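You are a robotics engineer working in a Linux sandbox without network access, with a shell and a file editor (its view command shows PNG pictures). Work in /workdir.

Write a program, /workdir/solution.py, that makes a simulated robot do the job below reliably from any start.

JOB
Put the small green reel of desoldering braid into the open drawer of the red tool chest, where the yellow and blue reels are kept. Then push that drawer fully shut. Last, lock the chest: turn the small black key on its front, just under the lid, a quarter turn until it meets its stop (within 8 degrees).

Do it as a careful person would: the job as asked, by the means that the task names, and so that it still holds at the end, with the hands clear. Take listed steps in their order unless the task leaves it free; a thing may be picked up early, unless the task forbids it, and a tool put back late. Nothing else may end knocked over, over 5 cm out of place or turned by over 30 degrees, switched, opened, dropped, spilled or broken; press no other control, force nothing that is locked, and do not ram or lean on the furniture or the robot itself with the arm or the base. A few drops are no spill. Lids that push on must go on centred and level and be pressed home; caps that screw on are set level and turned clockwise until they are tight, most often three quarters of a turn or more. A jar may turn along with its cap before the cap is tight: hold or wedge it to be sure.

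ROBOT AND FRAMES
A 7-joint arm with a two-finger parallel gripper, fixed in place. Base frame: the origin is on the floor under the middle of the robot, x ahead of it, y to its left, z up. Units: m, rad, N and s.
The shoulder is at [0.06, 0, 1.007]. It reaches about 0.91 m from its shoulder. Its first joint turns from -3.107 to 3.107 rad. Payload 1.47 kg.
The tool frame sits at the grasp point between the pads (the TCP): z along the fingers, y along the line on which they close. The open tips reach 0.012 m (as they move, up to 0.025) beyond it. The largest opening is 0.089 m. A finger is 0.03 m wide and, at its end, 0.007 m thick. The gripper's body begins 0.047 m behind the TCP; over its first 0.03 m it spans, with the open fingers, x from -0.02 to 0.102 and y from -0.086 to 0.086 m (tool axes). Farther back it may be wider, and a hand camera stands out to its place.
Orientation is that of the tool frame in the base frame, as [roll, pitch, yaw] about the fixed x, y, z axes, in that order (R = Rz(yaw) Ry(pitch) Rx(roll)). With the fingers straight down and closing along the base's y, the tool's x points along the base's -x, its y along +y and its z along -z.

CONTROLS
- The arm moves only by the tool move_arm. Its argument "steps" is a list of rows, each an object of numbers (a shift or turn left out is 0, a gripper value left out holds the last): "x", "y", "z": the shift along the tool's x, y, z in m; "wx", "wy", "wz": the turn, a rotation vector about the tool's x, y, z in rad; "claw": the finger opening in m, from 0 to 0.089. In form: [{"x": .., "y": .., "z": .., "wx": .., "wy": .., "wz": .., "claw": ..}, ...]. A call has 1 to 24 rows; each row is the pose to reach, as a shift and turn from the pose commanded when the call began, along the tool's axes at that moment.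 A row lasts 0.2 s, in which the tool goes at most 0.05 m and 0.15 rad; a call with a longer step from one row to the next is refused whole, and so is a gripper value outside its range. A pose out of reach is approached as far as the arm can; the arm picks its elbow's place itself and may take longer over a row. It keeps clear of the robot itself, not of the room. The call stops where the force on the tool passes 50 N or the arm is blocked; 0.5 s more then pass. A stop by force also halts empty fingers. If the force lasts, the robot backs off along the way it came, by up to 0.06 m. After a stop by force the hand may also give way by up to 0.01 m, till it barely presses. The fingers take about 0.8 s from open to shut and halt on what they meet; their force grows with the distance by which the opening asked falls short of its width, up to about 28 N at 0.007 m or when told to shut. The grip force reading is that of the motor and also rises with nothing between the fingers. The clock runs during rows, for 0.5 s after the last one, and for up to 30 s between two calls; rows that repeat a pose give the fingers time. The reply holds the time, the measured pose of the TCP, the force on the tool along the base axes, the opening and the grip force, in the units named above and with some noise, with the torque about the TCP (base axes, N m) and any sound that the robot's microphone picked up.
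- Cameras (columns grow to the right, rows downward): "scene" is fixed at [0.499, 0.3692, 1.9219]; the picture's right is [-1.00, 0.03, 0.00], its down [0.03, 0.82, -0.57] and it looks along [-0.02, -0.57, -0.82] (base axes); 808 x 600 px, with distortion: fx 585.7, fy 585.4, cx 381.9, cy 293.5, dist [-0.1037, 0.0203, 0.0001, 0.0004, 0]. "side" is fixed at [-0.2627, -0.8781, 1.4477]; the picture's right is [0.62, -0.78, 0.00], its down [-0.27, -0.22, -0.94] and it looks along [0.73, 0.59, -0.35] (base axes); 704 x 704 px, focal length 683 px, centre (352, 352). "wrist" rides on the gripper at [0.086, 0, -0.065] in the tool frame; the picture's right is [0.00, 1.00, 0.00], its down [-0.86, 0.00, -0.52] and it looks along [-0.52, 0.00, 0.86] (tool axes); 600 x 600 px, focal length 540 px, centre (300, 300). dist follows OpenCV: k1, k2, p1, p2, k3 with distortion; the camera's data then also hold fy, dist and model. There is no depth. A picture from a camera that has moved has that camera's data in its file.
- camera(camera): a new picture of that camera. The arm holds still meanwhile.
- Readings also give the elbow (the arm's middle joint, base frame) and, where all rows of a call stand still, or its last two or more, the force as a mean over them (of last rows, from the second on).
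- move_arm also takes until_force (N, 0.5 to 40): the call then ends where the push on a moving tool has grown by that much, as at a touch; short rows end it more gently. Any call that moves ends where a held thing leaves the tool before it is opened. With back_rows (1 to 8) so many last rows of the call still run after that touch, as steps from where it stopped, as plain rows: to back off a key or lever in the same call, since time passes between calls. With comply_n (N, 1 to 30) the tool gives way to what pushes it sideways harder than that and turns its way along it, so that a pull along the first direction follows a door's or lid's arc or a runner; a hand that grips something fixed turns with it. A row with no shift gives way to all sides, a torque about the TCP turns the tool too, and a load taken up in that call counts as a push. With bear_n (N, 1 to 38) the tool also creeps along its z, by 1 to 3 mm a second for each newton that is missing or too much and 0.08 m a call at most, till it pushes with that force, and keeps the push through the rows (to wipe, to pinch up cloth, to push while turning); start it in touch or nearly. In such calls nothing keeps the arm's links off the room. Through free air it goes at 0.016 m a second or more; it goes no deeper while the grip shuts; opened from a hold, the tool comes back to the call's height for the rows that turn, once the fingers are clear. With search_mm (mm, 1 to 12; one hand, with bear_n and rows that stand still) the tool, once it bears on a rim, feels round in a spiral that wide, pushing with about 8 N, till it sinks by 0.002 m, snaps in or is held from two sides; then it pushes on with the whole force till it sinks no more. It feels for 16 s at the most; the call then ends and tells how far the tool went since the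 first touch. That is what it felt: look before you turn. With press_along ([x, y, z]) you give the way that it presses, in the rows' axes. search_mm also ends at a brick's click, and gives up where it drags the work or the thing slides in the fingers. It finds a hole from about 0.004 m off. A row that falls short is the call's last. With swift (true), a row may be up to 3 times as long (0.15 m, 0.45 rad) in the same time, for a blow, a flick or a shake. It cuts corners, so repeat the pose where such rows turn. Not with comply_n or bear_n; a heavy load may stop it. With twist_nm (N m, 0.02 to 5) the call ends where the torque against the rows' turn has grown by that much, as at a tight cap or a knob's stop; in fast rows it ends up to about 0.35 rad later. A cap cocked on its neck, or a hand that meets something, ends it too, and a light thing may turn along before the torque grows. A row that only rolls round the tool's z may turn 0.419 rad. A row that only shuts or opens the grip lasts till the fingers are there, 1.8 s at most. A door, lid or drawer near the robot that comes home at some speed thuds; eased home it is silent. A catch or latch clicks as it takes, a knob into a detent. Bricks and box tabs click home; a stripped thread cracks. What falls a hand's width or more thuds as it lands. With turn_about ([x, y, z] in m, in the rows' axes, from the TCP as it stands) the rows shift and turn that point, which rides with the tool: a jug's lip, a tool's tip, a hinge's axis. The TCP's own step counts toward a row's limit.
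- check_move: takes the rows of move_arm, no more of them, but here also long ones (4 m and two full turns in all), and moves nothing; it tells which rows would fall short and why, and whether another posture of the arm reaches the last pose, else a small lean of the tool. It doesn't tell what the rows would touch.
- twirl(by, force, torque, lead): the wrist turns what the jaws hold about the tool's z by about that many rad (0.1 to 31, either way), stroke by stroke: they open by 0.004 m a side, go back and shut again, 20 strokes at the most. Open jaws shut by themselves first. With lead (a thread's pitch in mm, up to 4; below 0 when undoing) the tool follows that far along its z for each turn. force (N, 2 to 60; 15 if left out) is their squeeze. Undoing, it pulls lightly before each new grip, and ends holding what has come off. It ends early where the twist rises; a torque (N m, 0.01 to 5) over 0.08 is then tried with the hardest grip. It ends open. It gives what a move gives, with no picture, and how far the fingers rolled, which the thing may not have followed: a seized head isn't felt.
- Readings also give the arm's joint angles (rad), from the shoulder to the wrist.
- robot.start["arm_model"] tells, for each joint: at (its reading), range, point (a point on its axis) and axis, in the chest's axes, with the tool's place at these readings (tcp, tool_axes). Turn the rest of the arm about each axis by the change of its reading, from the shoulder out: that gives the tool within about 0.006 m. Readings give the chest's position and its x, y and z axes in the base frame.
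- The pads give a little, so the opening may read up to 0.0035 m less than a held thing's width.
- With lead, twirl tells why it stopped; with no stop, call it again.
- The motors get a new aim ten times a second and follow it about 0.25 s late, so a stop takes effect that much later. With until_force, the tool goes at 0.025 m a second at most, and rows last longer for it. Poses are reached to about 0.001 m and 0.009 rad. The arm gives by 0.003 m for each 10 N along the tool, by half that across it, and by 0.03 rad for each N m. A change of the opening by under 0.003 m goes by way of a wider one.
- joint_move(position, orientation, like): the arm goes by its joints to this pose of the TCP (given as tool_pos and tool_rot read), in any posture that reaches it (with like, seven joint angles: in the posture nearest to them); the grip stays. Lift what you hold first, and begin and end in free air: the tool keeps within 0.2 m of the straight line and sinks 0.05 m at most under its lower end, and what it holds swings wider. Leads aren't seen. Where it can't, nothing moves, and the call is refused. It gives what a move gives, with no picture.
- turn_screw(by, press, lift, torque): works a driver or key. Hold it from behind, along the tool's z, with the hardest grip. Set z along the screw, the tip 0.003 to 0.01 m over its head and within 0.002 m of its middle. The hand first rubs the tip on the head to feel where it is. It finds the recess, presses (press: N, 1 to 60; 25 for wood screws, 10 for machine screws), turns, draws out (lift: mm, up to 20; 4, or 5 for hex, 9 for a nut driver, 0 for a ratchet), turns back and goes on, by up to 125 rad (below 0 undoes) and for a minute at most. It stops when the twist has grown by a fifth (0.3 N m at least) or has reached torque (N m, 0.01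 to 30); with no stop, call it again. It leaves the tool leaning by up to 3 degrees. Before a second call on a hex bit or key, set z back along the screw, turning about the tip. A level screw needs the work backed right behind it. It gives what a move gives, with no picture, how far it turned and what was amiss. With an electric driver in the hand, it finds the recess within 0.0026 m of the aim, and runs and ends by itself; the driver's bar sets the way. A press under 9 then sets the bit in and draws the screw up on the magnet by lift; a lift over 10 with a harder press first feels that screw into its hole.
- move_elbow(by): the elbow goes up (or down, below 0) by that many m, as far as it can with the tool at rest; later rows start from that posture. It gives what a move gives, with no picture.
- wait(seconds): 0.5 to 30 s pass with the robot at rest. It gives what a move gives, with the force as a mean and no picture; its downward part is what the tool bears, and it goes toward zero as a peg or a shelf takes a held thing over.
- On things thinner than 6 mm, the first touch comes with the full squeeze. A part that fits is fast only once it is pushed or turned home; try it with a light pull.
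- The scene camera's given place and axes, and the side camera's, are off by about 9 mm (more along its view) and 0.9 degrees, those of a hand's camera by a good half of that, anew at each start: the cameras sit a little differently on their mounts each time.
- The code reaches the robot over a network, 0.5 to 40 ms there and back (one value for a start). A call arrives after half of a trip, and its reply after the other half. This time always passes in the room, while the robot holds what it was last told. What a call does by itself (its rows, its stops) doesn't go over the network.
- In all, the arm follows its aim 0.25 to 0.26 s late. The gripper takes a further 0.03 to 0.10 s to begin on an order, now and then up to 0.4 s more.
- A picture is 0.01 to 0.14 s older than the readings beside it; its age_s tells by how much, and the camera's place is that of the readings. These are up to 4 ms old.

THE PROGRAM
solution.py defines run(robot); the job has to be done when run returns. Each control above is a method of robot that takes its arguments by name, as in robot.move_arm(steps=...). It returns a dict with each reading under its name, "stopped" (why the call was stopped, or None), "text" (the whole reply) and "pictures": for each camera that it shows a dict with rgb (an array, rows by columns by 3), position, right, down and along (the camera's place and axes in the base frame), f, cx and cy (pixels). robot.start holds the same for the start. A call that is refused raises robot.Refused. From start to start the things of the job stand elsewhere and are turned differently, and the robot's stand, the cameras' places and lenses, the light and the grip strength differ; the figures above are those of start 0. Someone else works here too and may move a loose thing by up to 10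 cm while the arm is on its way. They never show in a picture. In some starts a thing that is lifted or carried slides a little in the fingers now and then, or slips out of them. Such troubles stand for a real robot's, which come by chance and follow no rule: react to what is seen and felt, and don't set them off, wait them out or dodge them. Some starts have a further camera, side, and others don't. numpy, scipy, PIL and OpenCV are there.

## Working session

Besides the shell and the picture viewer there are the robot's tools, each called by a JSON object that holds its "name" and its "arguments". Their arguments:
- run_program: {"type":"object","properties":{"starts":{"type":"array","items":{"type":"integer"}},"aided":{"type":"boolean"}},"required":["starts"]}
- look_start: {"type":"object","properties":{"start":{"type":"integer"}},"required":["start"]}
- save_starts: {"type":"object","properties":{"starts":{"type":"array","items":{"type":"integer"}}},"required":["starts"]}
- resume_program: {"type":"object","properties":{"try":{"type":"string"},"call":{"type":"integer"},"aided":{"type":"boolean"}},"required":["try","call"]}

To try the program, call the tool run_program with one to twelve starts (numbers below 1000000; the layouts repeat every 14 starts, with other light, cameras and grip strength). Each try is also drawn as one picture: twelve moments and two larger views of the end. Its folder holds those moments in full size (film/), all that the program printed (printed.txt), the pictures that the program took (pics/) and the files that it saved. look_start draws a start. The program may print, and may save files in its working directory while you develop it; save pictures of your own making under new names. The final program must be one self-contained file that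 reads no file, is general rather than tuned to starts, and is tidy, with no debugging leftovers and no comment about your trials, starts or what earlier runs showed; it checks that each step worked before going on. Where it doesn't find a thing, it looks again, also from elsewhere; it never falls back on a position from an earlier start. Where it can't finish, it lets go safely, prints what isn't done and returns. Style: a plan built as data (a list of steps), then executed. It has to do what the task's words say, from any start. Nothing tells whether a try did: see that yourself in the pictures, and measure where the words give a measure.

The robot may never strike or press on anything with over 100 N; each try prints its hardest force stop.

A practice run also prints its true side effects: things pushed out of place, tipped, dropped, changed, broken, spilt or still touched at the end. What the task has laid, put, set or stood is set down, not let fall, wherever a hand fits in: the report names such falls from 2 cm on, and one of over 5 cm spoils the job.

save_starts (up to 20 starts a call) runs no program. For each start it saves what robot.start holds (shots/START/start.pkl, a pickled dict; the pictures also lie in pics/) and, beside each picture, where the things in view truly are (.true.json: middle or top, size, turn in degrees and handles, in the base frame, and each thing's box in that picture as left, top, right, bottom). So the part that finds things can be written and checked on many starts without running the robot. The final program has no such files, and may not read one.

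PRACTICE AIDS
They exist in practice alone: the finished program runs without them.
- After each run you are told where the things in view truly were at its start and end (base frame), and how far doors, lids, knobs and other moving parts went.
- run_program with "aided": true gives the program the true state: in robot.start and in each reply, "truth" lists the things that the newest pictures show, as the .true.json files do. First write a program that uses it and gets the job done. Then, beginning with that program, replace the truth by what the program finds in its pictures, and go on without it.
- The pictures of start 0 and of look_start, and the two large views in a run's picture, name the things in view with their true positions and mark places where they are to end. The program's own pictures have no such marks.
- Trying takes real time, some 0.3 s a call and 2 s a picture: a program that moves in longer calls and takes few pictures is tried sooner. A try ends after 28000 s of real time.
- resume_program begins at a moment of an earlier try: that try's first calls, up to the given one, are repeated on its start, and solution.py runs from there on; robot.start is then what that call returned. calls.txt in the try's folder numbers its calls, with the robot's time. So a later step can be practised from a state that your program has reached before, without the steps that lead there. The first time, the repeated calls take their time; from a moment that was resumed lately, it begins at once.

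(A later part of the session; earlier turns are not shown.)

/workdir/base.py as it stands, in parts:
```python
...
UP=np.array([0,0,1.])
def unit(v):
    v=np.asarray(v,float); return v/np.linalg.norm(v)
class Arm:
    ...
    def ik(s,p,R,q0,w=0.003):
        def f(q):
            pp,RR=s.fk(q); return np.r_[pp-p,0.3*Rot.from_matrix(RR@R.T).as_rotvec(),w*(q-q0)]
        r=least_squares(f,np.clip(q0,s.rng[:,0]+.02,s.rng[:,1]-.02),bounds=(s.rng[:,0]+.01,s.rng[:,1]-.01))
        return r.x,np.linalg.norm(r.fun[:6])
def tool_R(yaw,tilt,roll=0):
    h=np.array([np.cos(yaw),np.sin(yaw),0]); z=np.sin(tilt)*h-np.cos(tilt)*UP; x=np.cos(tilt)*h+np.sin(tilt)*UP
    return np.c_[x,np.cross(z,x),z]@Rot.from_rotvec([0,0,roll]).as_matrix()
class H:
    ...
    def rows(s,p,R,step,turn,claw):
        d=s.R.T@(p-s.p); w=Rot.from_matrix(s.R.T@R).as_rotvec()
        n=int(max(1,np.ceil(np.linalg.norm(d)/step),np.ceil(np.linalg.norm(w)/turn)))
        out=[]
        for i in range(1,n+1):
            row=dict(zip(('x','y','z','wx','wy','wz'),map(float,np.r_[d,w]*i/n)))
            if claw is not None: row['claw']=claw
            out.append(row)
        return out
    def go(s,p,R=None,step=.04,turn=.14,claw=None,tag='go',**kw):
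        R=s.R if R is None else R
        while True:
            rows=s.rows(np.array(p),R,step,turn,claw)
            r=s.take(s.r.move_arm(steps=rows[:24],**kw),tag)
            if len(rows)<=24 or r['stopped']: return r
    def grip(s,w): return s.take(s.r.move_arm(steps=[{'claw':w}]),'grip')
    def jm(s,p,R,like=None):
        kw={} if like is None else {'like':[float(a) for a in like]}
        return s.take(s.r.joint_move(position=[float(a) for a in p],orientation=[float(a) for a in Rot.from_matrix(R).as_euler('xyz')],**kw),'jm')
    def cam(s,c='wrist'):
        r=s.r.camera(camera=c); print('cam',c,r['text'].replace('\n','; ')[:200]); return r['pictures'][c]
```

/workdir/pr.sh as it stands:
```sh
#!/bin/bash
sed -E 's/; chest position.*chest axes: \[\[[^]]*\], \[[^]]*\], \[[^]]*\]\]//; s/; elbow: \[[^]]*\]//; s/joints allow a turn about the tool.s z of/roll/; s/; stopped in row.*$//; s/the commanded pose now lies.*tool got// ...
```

View /workdir/v/a.png

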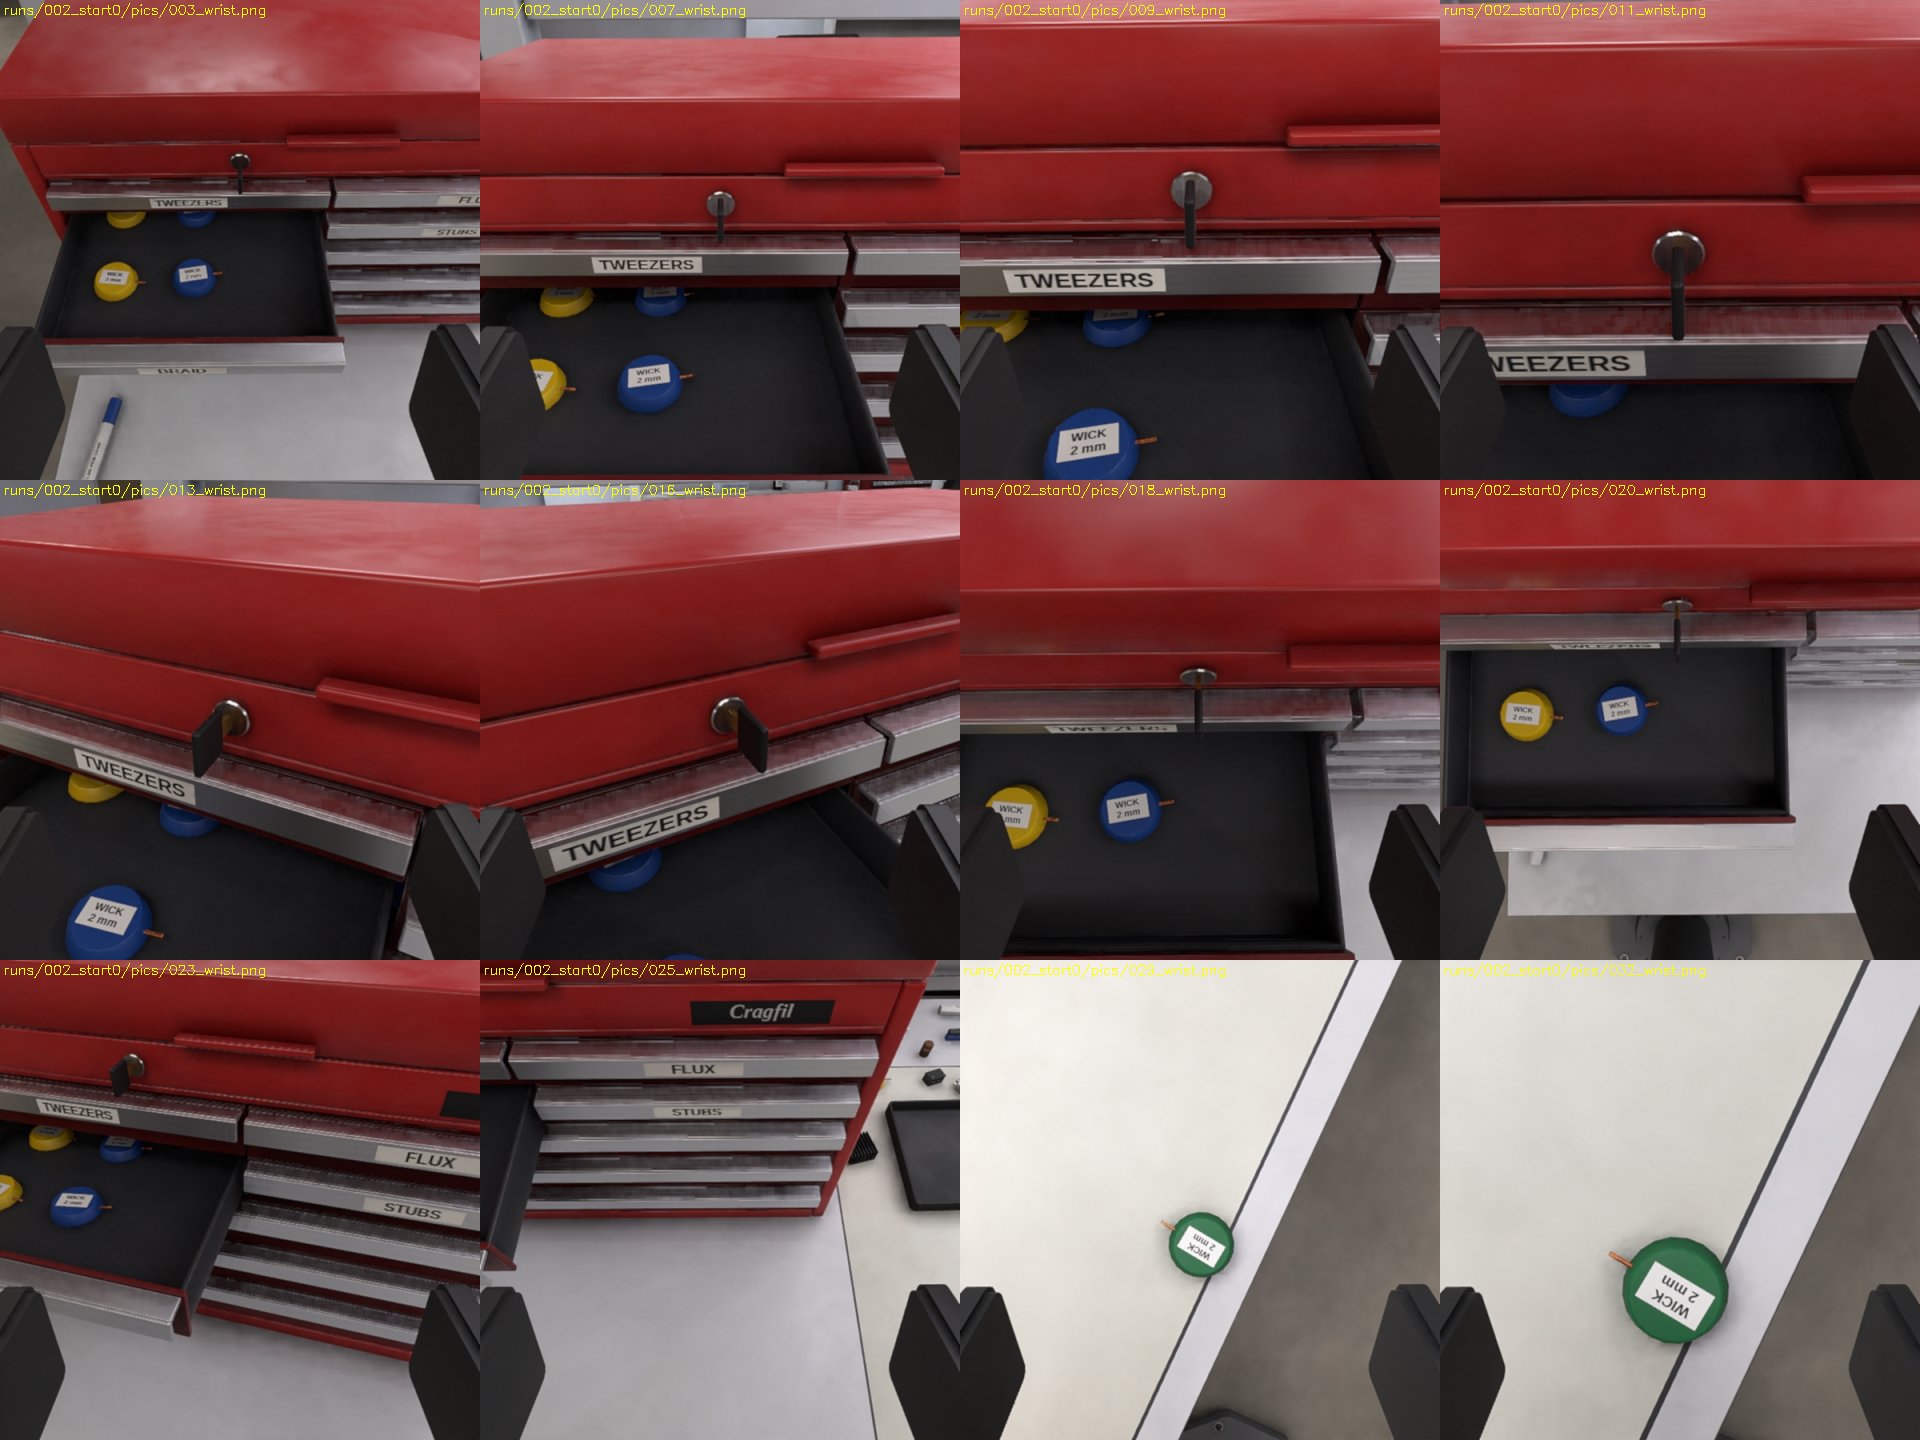

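```bash
cd /workdir; python3 - <<'E'
import cv2, numpy as np
P='runs/002_start0/pics/'
ims=[cv2.imread(P+f) for f in ('004_side.png','033_side.png','049_side.png','067_side.png')]
cv2.imwrite('v/a.png',np.vstack([np.hstack(ims[:2]),np.hstack(ims[2:])]))
E
```

```text
(no output)
```

View /workdir/v/a.png

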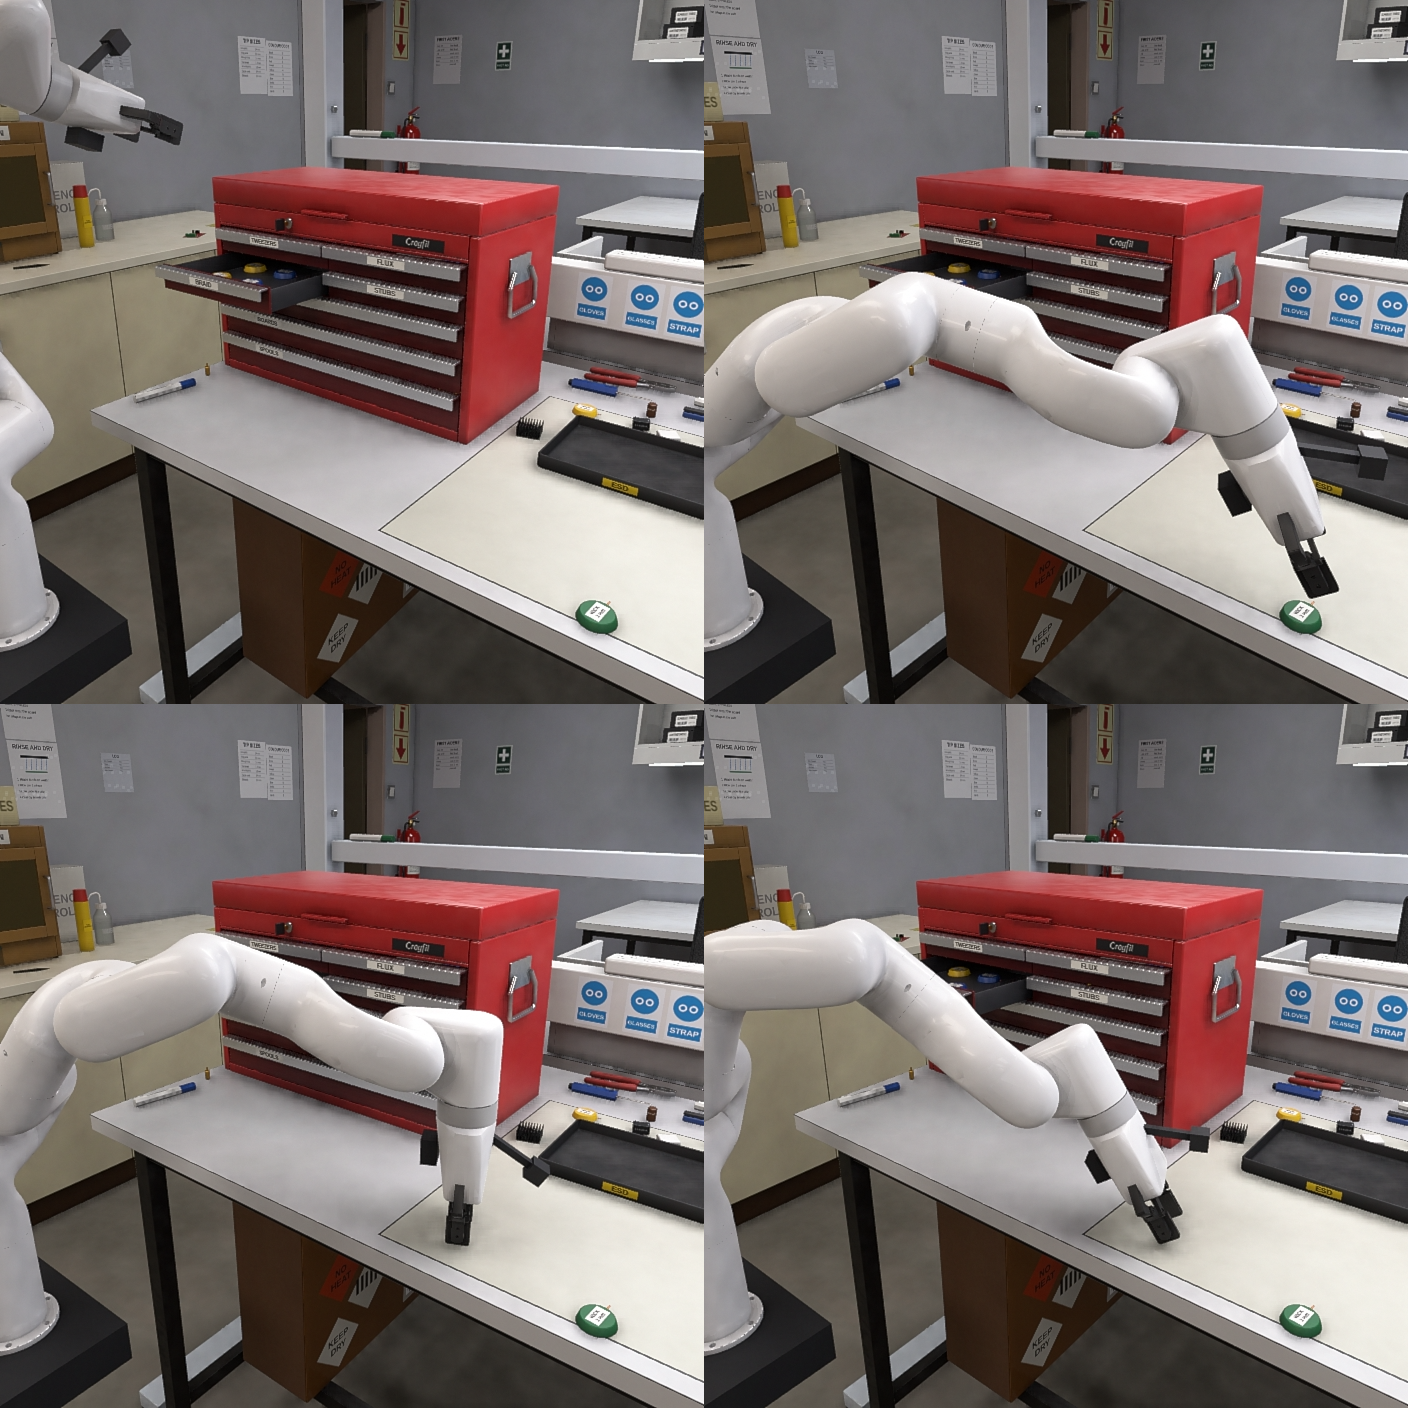

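```bash
cd /workdir; cat > off.py <<'E'
import json, glob, cv2, numpy as np, re
from scipy.spatial.transform import Rotation as Rot
from scipy.optimize import least_squares
np.set_printoptions(precision=4,suppress=True,linewidth=170)
def load(f):
    d=json.load(open(f.replace('.png','.json')))
    for k in ('position','right','down','along','dist'):
        if k in d: d[k]=np.array(d[k],float)
    d['rgb']=cv2.imread(f)[...,::-1].copy(); d['file']=f; return d
def pose(p,e=np.zeros(6)):
    R=np.c_[p['right'],p['down'],p['along']]; U,_,V=np.linalg.svd(R); R=U@V
    return p['position']+R@e[:3], R@Rot.from_rotvec(e[3:]).as_matrix()
def proj(p,X,e=np.zeros(6)):
    t,R=pose(p,e); c=(np.asarray(X)-t)@R; return c[...,:2]/c[...,2:]*p['f']+[p['cx'],p['cy']]
def ray(p,uv,e=np.zeros(6)):
    t,R=pose(p,e); uv=np.asarray(uv,float); d=np.concatenate([(uv-[p['cx'],p['cy']])/p['f'],np.ones(uv.shape[:-1]+(1,))],-1)@R.T
    return t,d/np.linalg.norm(d,axis=-1,keepdims=True)
def matches(P,mask_fn=None):
    S=cv2.SIFT_create(contrastThreshold=0.015); F=[S.detectAndCompute(cv2.cvtColor(p['rgb'],cv2.COLOR_RGB2GRAY),None) for p in P]; M=[]
    for i in range(len(P)):
        for j in range(i):
            m=[a for a,b in cv2.BFMatcher().knnMatch(F[i][1],F[j][1],k=2) if a.distance<.7*b.distance]
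            if m:
                A=np.array([F[i][0][a.queryIdx].pt for a in m]); B=np.array([F[j][0][a.trainIdx].pt for a in m]); k=np.linalg.norm(A-B,axis=1)>3
                M.append((i,j,A[k]-.25+.5,B[k]-.25+.5))
    return M
def selfcal(P):
    M=matches(P)
    def res(e):
        out=[]
        for i,j,A,B in M:
            t1,d1=ray(P[i],A,e); t2,d2=ray(P[j],B,e); n=np.cross(d1,d2); n/=np.linalg.norm(n,axis=1,keepdims=True); out.append(n@(t1-t2))
        return np.r_[np.concatenate(out)/.0002,e[:3]/.005,e[3:]/.01]
    e=np.zeros(6)
    for s in (20,5,1): r=least_squares(res,e,loss='cauchy',f_scale=s,x_scale=.005); e=r.x
    print('n',len(r.fun),'med mm',np.median(abs(r.fun))*.2,'sd',np.sqrt(np.diag(np.linalg.inv(r.jac.T@r.jac))))
    return e
E
cat > /tmp/c.py <<'E'
import sys; sys.path.insert(0,'/workdir')
from off import *
P=[load(f) for f in sorted(glob.glob('runs/002_start0/pics/*wrist.png'))]
e=selfcal(P[1:10]); print(e); np.save('e0.npy',e)
K=np.array([.66,-.003,1.231])
for p in P[1:10]: print(p['file'][-13:],p['age_s'],proj(p,K),proj(p,K,e))
E
python3 /tmp/c.py; head -12 runs/002_start0/calls.txt | cut -c1-200
```

```text
n 1610 med mm 7.829362763201013 sd [0.0001 0.0002 0.0002 0.0005 0.0003 0.0003]
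[ 0.0016  0.0026  0.0051  0.0013  0.     -0.0001]
003_wrist.png 0.051 [301.7259 205.7377] [299.6473 201.8389]
007_wrist.png 0.043 [302.7322 257.8724] [299.8615 253.0783]
009_wrist.png 0.024 [295.2453 245.5366] [290.8381 237.8404]
011_wrist.png 0.052 [304.1251 321.4797] [298.8214 314.0086]
013_wrist.png 0.023 [294.2714 303.3942] [289.8826 297.2589]
016_wrist.png 0.043 [314.1005 299.1173] [310.2399 292.9173]
018_wrist.png 0.032 [300.8551 249.4807] [297.0329 242.7474]
020_wrist.png 0.037 [299.0263 162.0024] [295.8066 154.8474]
023_wrist.png 0.038 [171.4998 136.0634] [167.1285 130.2638]
1 6.3 s joint_move
2 6.4 s camera
3 6.4 s camera
4 6.5 s camera
5 7.8 s move_arm
6 7.9 s camera
7 9.0 s move_arm
8 9.0 s camera
9 10.0 s move_arm
10 10.0 s camera
11 11.3 s move_arm
12 11.4 s camera
```

```bash
cd /workdir; python3 - <<'E'
import cv2, numpy as np
P='runs/002_start0/pics/'
def crop(f,x,y,r=60,s=5): 
    im=cv2.imread(P+f); return cv2.resize(im[y-r:y+r,x-r:x+r],None,fx=s,fy=s,interpolation=cv2.INTER_CUBIC)
a=np.hstack([crop('011_wrist.png',300,350,75,4),crop('013_wrist.png',280,320),crop('007_wrist.png',300,270)])
b=np.hstack([crop('032_wrist.png',295,412,75,4),crop('009_wrist.png',170,540),crop('003_wrist.png',300,215)])
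cv2.imwrite('v/a.png',np.vstack([a,b]))
E
```

```text
(no output)
```

View /workdir/v/a.png

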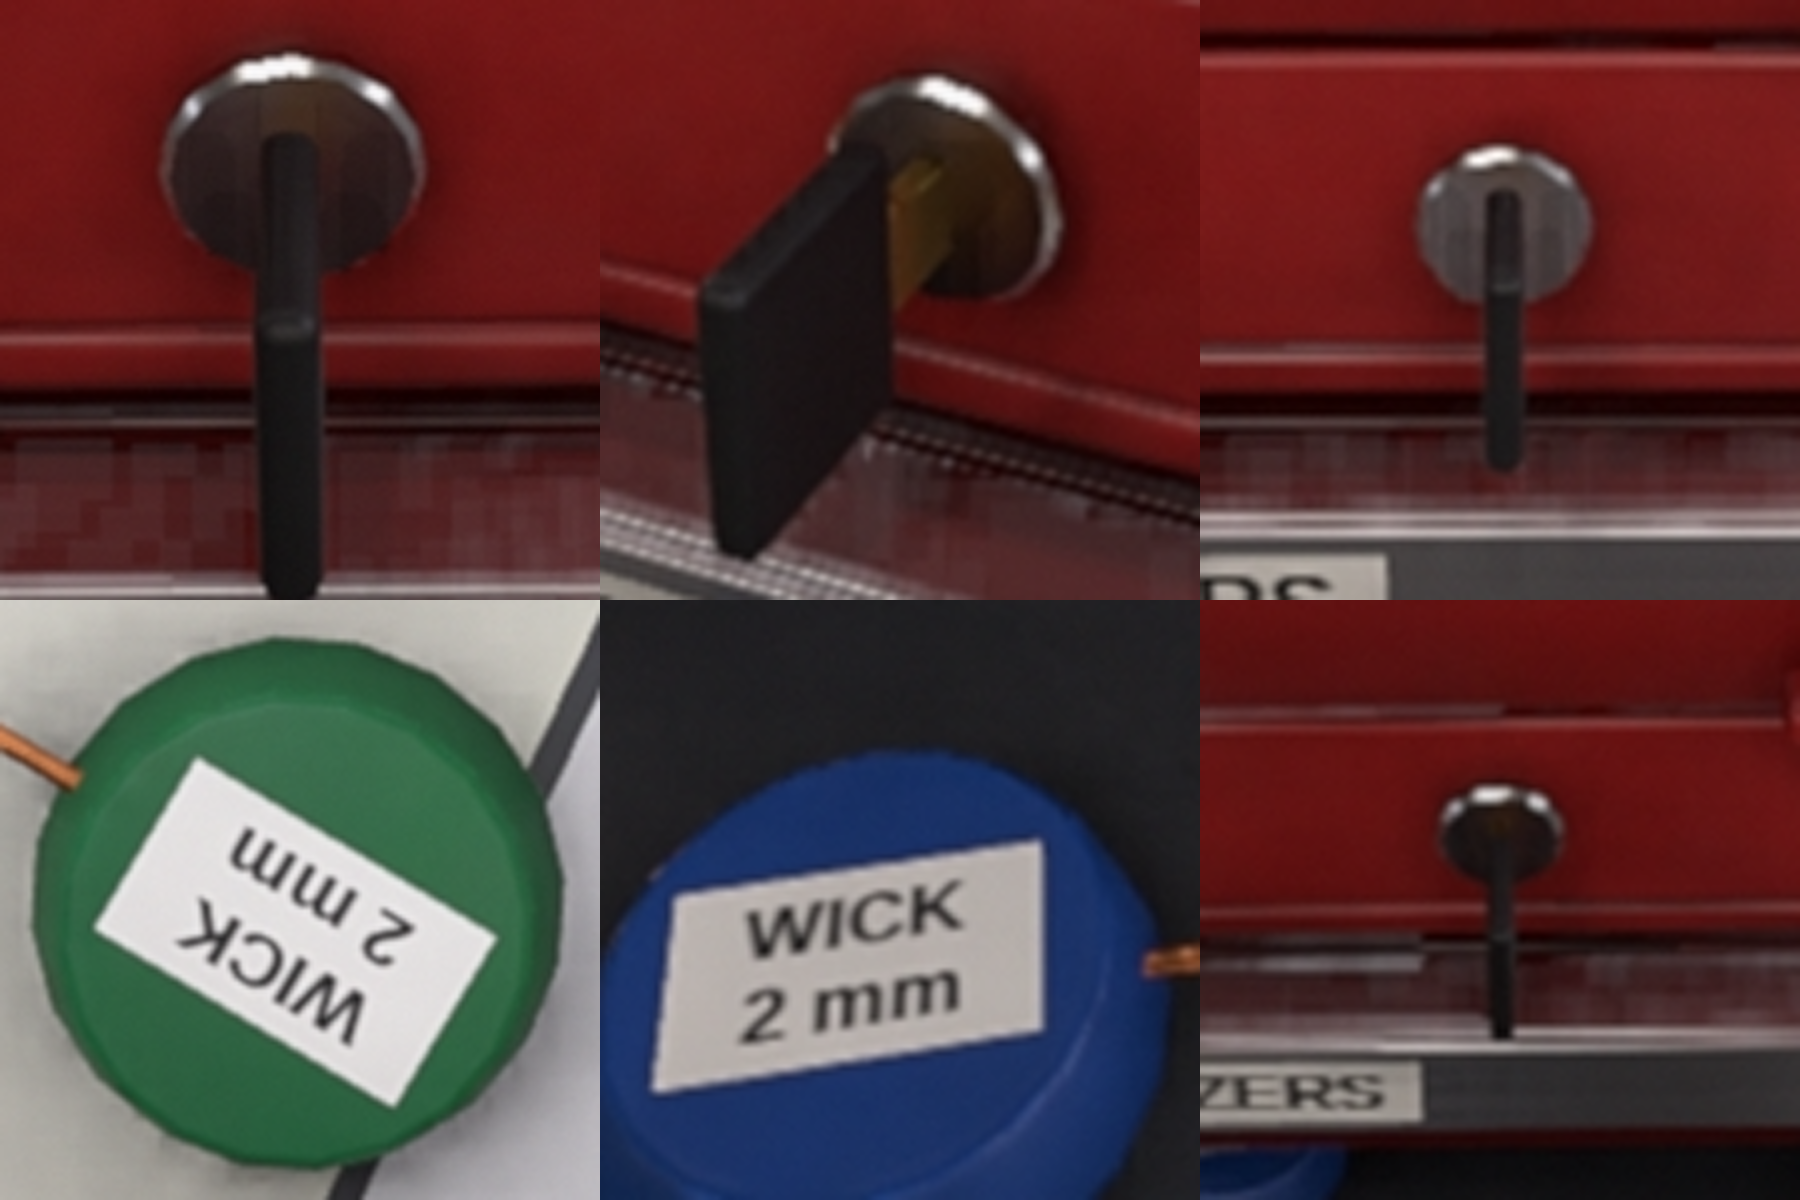

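```bash
cd /workdir; cat > /tmp/c.py <<'E'
import sys; sys.path.insert(0,'/workdir')
from off import *
P=[load(f) for f in sorted(glob.glob('runs/002_start0/pics/*wrist.png'))][1:10]
K=np.array([.66,-.003,1.231])
def labels(p,lo,hi):
    hsv=cv2.cvtColor(cv2.GaussianBlur(p['rgb'],(0,0),.7),cv2.COLOR_RGB2HSV); m=((hsv[...,0]>=lo)&(hsv[...,0]<=hi)&(hsv[...,1]>110)&(hsv[...,2]>35)).astype(np.uint8)
    cs,h=cv2.findContours(m,cv2.RETR_CCOMP,cv2.CHAIN_APPROX_NONE); out=[]
    for c,hh in zip(cs,h[0] if h is not None else []):
        if hh[3]>=0 and cv2.contourArea(c)>150:
            t,d=ray(p,c[:,0]+.5); X=t+d*((1.125-t[2])/d[:,2:]); M=cv2.moments((X[:,:2]*1000).astype(np.float32)); ctr=np.r_[M['m10']/M['m00']/1000,M['m01']/M['m00']/1000,1.125]
            out.append((proj(p,ctr),ctr,M['m00']))
    return out
obs=[]
for i,p in enumerate(P):
    for k,(lo,hi) in enumerate([(18,32),(100,125)]):
        for uv,c,a in labels(p,lo,hi):
            print(i,k,uv,c,round(a)); 
            if c[0]<.65: obs.append((i,k,uv))
# collar
def collar(p):
    f=cv2.GaussianBlur(p['rgb'].astype(np.float32),(0,0),.7); red=(f[...,0]-np.maximum(f[...,1],f[...,2]))/(f[...,0]+20)
    a=np.radians(np.r_[-20:201:5]); rr=np.arange(.005,.016,.0001); c=K+[-.002,0,0]
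    best=None
    for dy in np.arange(-.008,.008,.001):
      for dz in np.arange(-.008,.012,.001):
        X=c+[0,dy,dz]+np.array([.0085,.012])[None,:,None]*np.c_[0*a,np.cos(a),np.sin(a)][:,None]
        uv=(proj(p,X)-.5).astype(np.float32); s=cv2.remap(red,uv[...,0],uv[...,1],1); s=np.mean(s[:,1]-s[:,0])
        if best is None or s>best[0]: best=(s,c+[0,dy,dz])
    c=best[1]
    X=c+rr[None,:,None]*np.c_[0*a,np.cos(a),np.sin(a)][:,None]; uv=(proj(p,X)-.5).astype(np.float32); s=cv2.remap(red,uv[...,0],uv[...,1],1)
    g=np.gradient(cv2.GaussianBlur(s,(0,0),sigmaX=3,sigmaY=.1),axis=1); E=X[np.arange(len(a)),g.argmax(1)]
    r=least_squares(lambda x:np.hypot(E[:,1]-x[0],E[:,2]-x[1])-x[2],[c[1],c[2],.01],loss='cauchy',f_scale=.0002)
    return proj(p,[c[0],*r.x[:2]]),r.x,best[0]
for i,p in enumerate(P):
    uv,x,s=collar(p); print(i,uv,x,s)
    if i not in(6,7): obs.append((i,2,uv))
def res(x):
    return np.r_[np.concatenate([proj(P[i],x[6+3*k:9+3*k],x[:6])-uv for i,k,uv in obs])/.4,x[:3]/.005,x[3:6]/.01]
r=least_squares(res,np.r_[np.zeros(6),.6,.13,1.125,.604,.047,1.125,K],x_scale=.005,loss='soft_l1'); print(r.x,'\n',np.sqrt(np.diag(np.linalg.inv(r.jac.T@r.jac))),'\n',r.fun*.4); np.save('e0.npy',r.x[:6])
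E
python3 /tmp/c.py
```

```text
0 0 [142.6768 346.3858] [0.6041 0.1313 1.125 ] 532
0 1 [241.4927 341.9449] [0.6084 0.0483 1.125 ] 614
1 1 [211.1304 469.1971] [0.6062 0.0484 1.125 ] 566
2 1 [161.1612 552.1551] [0.6062 0.0498 1.125 ] 537
4 1 [132.9673 543.6026] [0.6055 0.0494 1.125 ] 538
6 1 [210.0298 410.4291] [0.6071 0.0483 1.125 ] 553
7 0 [103.8446 292.4305] [0.6043 0.1313 1.125 ] 514
7 1 [224.9532 286.0732] [0.6084 0.0483 1.125 ] 570
8 1 [ 93.2062 300.1629] [0.6073 0.0509 1.125 ] 611
0 [300.3553 201.4237] [-0.002   1.237   0.0093] 0.48567078
1 [300.8368 254.9993] [-0.002   1.2338  0.0095] 0.5531894
2 [289.531  238.1437] [-0.001   1.2349  0.0094] 0.6005161
3 [298.2189 317.414 ] [-0.0013  1.2337  0.0097] 0.5495369
4 [288.7892 298.9569] [-0.0017  1.2337  0.0098] 0.5143879
5 [311.3984 293.5608] [-0.0009  1.235   0.0093] 0.51082677
6 [297.8258 245.9959] [-0.0017  1.2389  0.0094] 0.5025696
7 [296.4529 156.8332] [-0.0018  1.2445  0.0093] 0.36078274
8 [167.0379 132.1098] [-0.0014  1.2343  0.0094] 0.44401488
[ 0.0029  0.0024  0.0038 -0.0027 -0.0059  0.0083  0.6021  0.1301  1.1239  0.6053  0.0475  1.1246  0.6589 -0.0031  1.2303] 
 [0.0006 0.0007 0.0009 0.0021 0.0014 0.0025 0.0007 0.0008 0.0011 0.0006 0.0006 0.0006 0.0002 0.0005 0.0007] 
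 [ 0.4776  0.0753  0.3525 -0.1531 -0.1835 -1.3064  1.0629  0.2578 -0.2986  0.2387 -0.5524 -0.3405 -0.319  -0.0095 -0.6541  0.2213  0.3939 -0.0321  0.1289  0.4712 -0.3205
 -1.4213  0.8549  1.5619 -0.0811 -0.8949 -0.0586 -0.1223  0.0076  0.5927 -0.0133 -0.056   0.2283  0.1883  0.3014 -0.1084 -0.2375  0.3327]
```

```bash
cd /workdir; cat > /tmp/r.py <<'E'
import sys; sys.path.insert(0,'/workdir')
from off import *
e=np.load('e0.npy'); K=np.array([.66,-.003,1.231])
L=lambda n:load(f'runs/002_start0/pics/{n:03d}_wrist.png')
def rect(p,O,A,B,ar,br,s):
    a=np.arange(ar[0],ar[1],np.sign(ar[1]-ar[0])/s); b=np.arange(br[0],br[1],np.sign(br[1]-br[0])/s)
    X=O+a[None,:,None]*np.array(A)+b[:,None,None]*np.array(B); uv=(proj(p,X,e)-.5).astype(np.float32)
    im=cv2.remap(p['rgb'][...,::-1],uv[...,0],uv[...,1],cv2.INTER_CUBIC); im=(255*(im/255.)**.7).astype(np.uint8).copy(); g=im.copy()
    for t in np.arange(-1,1,.02):
        x=int(round((t-ar[0])*s*np.sign(ar[1]-ar[0]))); y=int(round((t-br[0])*s*np.sign(br[1]-br[0])))
        cv2.line(g,(x,0),(x,9999),(0,255,0),1); cv2.line(g,(0,y),(9999,y),(0,255,0),1)
        cv2.putText(im,f'{t*1000:.0f}',(x+2,12),0,.4,(0,255,255),1);cv2.putText(im,f'{t*1000:.0f}',(2,y-2),0,.4,(0,255,255),1)
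    return cv2.addWeighted(im,.75,g,.25,0)
a=rect(L(3),K,[0,1,0],[0,0,1],(.24,-.24),(.11,-.09),2000)
b=rect(L(25),K,[0,1,0],[0,0,1],(-.0,-.48),(.04,-.36),2000)
c=rect(L(20),K+[0,0,-.08],[0,1,0],[1,0,0],(.24,-.24),(.04,-.2),2000)
d=rect(L(3),K+[0,0,-.08],[0,1,0],[1,0,0],(.24,-.24),(.04,-.2),2000)
f=rect(L(7),K,[0,1,0],[0,0,1],(.24,-.24),(.11,-.05),2000)
l=np.vstack([a,c,d]); r=np.vstack([f,b]); r=np.pad(r,((0,len(l)-len(r)),(0,0),(0,0)))
cv2.imwrite('v/a.png',np.hstack([l,r]))
E
python3 /tmp/r.py
```

```text
(no output)
```

View /workdir/v/a.png

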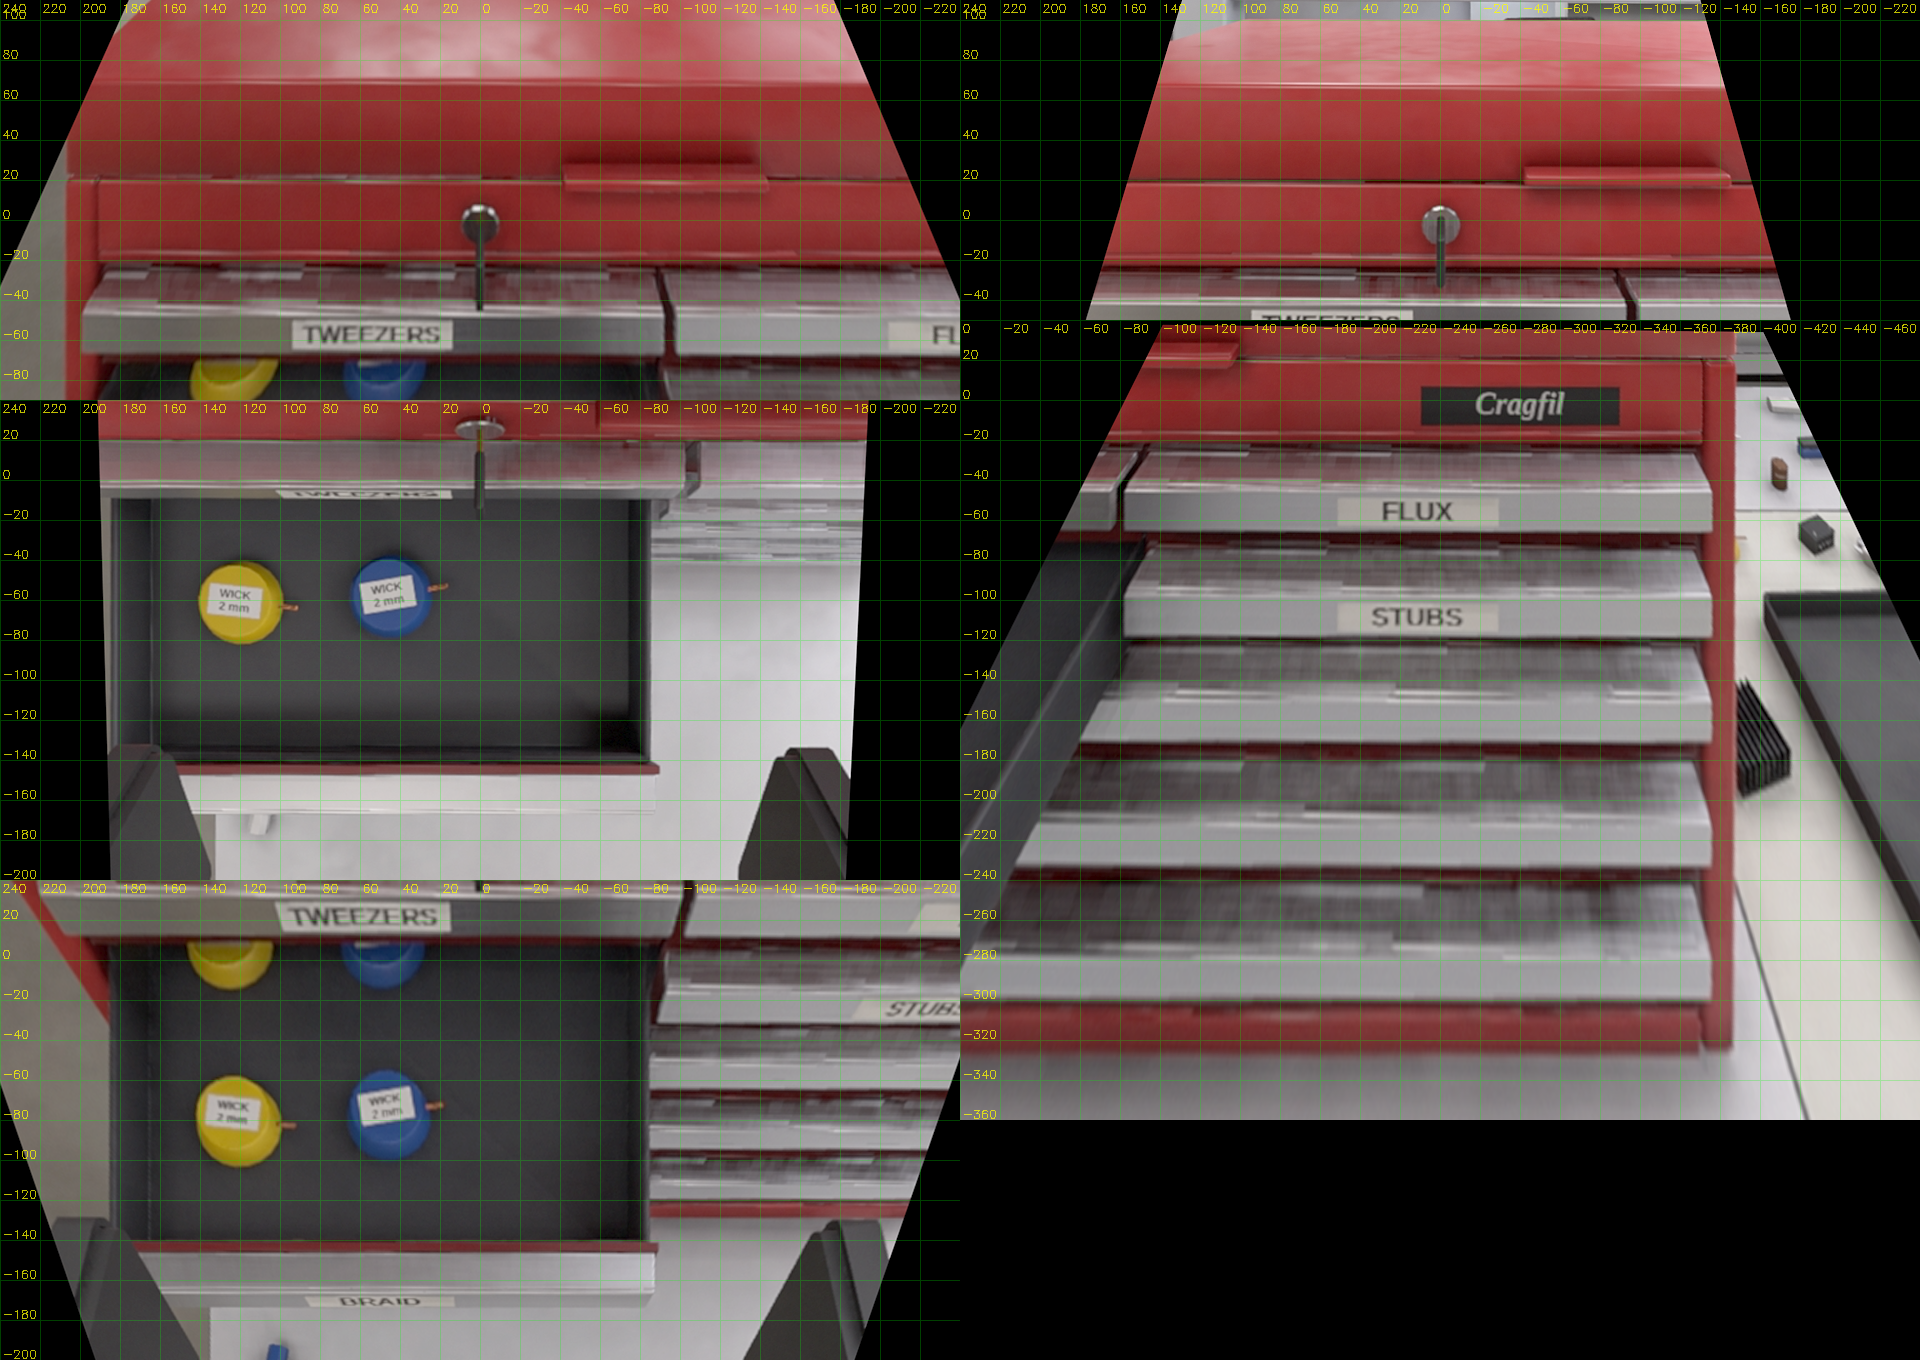

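```bash
cd /workdir; cat base.py > solution.py; cat >> solution.py <<'E'
def run(robot):
    h=H(robot); T={t['name']:t for t in robot.start['truth']}
    K=np.array(T['tool chest lock key']['pivot']); u=unit(T['tool chest lock key']['axis']); v=np.cross(UP,u); yaw=np.arctan2(u[1],u[0])
    def find(r): return np.array([t for t in r['truth'] if t['name']=='desoldering braid' and t['centre'][2]<1][0]['centre'])
    reel=find(robot.start)
    C=lambda a,b,c: K+a*u+b*v+c*UP
    d=np.radians
    def corner(R,ext): return R@np.array([-.015,0,ext])
    p=C(-.2,0,.15); R=tool_R(yaw,d(40))
    q,e=h.arm.ik(p,R,np.array([yaw,-.3,0,1.5,0,.5,0])); print(q,e)
    h.jm(p,R,q); h.cam()
    for a,b,c,t,y,r in [(-.17,0.03,.08,55,0,0),(-.17,0.03,.08,55,0,60),(-.17,0.03,.08,55,0,-60),(-.15,.03,.12,30,0,0)]:
        h.go(C(a,b,c),tool_R(yaw+d(y),d(t),d(r))); h.go(C(a,b,c),tool_R(yaw+d(y),d(t),d(r))); h.cam()
    ry=np.arctan2(reel[1],reel[0]-.06); R=tool_R(ry,d(30)); f=np.array([np.cos(ry),np.sin(ry),0])
    h.go(C(-.22,-.3,0),tool_R((ry+yaw)/2,d(30)))
    h.go(reel+[0,0,.17]-.04*f,R); h.cam()
    h.go(reel+[0,0,.06],R,claw=.064); r=robot.camera(camera='wrist'); reel=find(r); print(reel)
    G=np.r_[reel[:2],.9]-.003*f-corner(R,.0236)
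    h.go(G+[0,0,.015],R); h.cam(); h.go(G-[0,0,.01],R,until_force=3,step=.003,tag='touch')
    h.go(h.p+[0,0,.0033],R); h.grip(0); h.cam()
    h.go(h.p+[0,0,.04],R,tag='lift'); h.cam()
    R=tool_R(yaw,d(30))
    h.go(C(-.15,-.22,-.26),tool_R(yaw-.3,d(30)),tag='carry')
    h.go(C(-.15,-.22,-.03),R,tag='rise')
    G=C(-.10,-.018,-.117)-.003*u-corner(R,.0236)
    h.go(G+[0,0,.055],R); h.cam()
    h.go(G+[0,0,.012],R); h.go(G-[0,0,.01],R,until_force=3,step=.003,tag='setdown'); h.cam(); h.cam('side'); h.cam('scene')
    h.grip(.056); h.go(G+[0,0,.06]-.02*u,R); h.go(C(-.15,0,.08),R); h.cam()
    R=tool_R(yaw,d(50)); tip=R@np.array([.015,0,.0243])
    h.go(C(-.2,.05,-.02)-tip,R,claw=0); h.go(C(-.19,.05,-.088)-tip,R); h.cam()
    for a in (-.15,-.1,-.05,-.03,-.02,-.005):
        r=h.go(C(a,.05,-.088)-tip,R,until_force=15,step=.005,tag='push'); print('tip u',(h.p+tip-K)@u)
    h.cam()
    h.go(C(-.08,.05,-.06)-tip,R); h.cam()
    R=tool_R(yaw,d(90))
    h.go(C(-.1,0,0),R,claw=.03); h.go(C(-.08,0,0),R); h.cam(); h.go(C(-.08,0,0),tool_R(yaw,d(90),d(90)),turn=.4);  h.go(C(-.08,0,0),tool_R(yaw,d(90),d(90)));h.cam(); h.go(C(-.08,0,0),R,turn=.4)
    h.go(C(-.036,0,0),R,until_force=4,step=.005); h.cam(); h.grip(0); h.grip(0)
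    for a in (15,30,45,60,75,85,90,95,100):
        r=h.go(C(-.036,0,0),tool_R(yaw,d(90),d(a)),turn=.04,twist_nm=.3,tag=f'turn {a}'); print('roll',np.degrees(Rot.from_matrix(R.T@h.R).as_rotvec()), 'tq',h.R.T@r['wrist_torque'])
        if r['stopped']: break
    h.cam(); h.grip(.02); h.go(C(-.09,0,0)); h.cam(); h.go(C(-.12,0,0.02),R); h.cam()
E
sed -i 's/d=s.R.T@(p-s.p); w=Rot.from_matrix(s.R.T@R).as_rotvec()/d=s.R.T@(p-s.p); w=Rot.from_matrix(s.R.T@R).as_rotvec(); turn=min(turn,.14)/' solution.py
```

```text
(no output)
```

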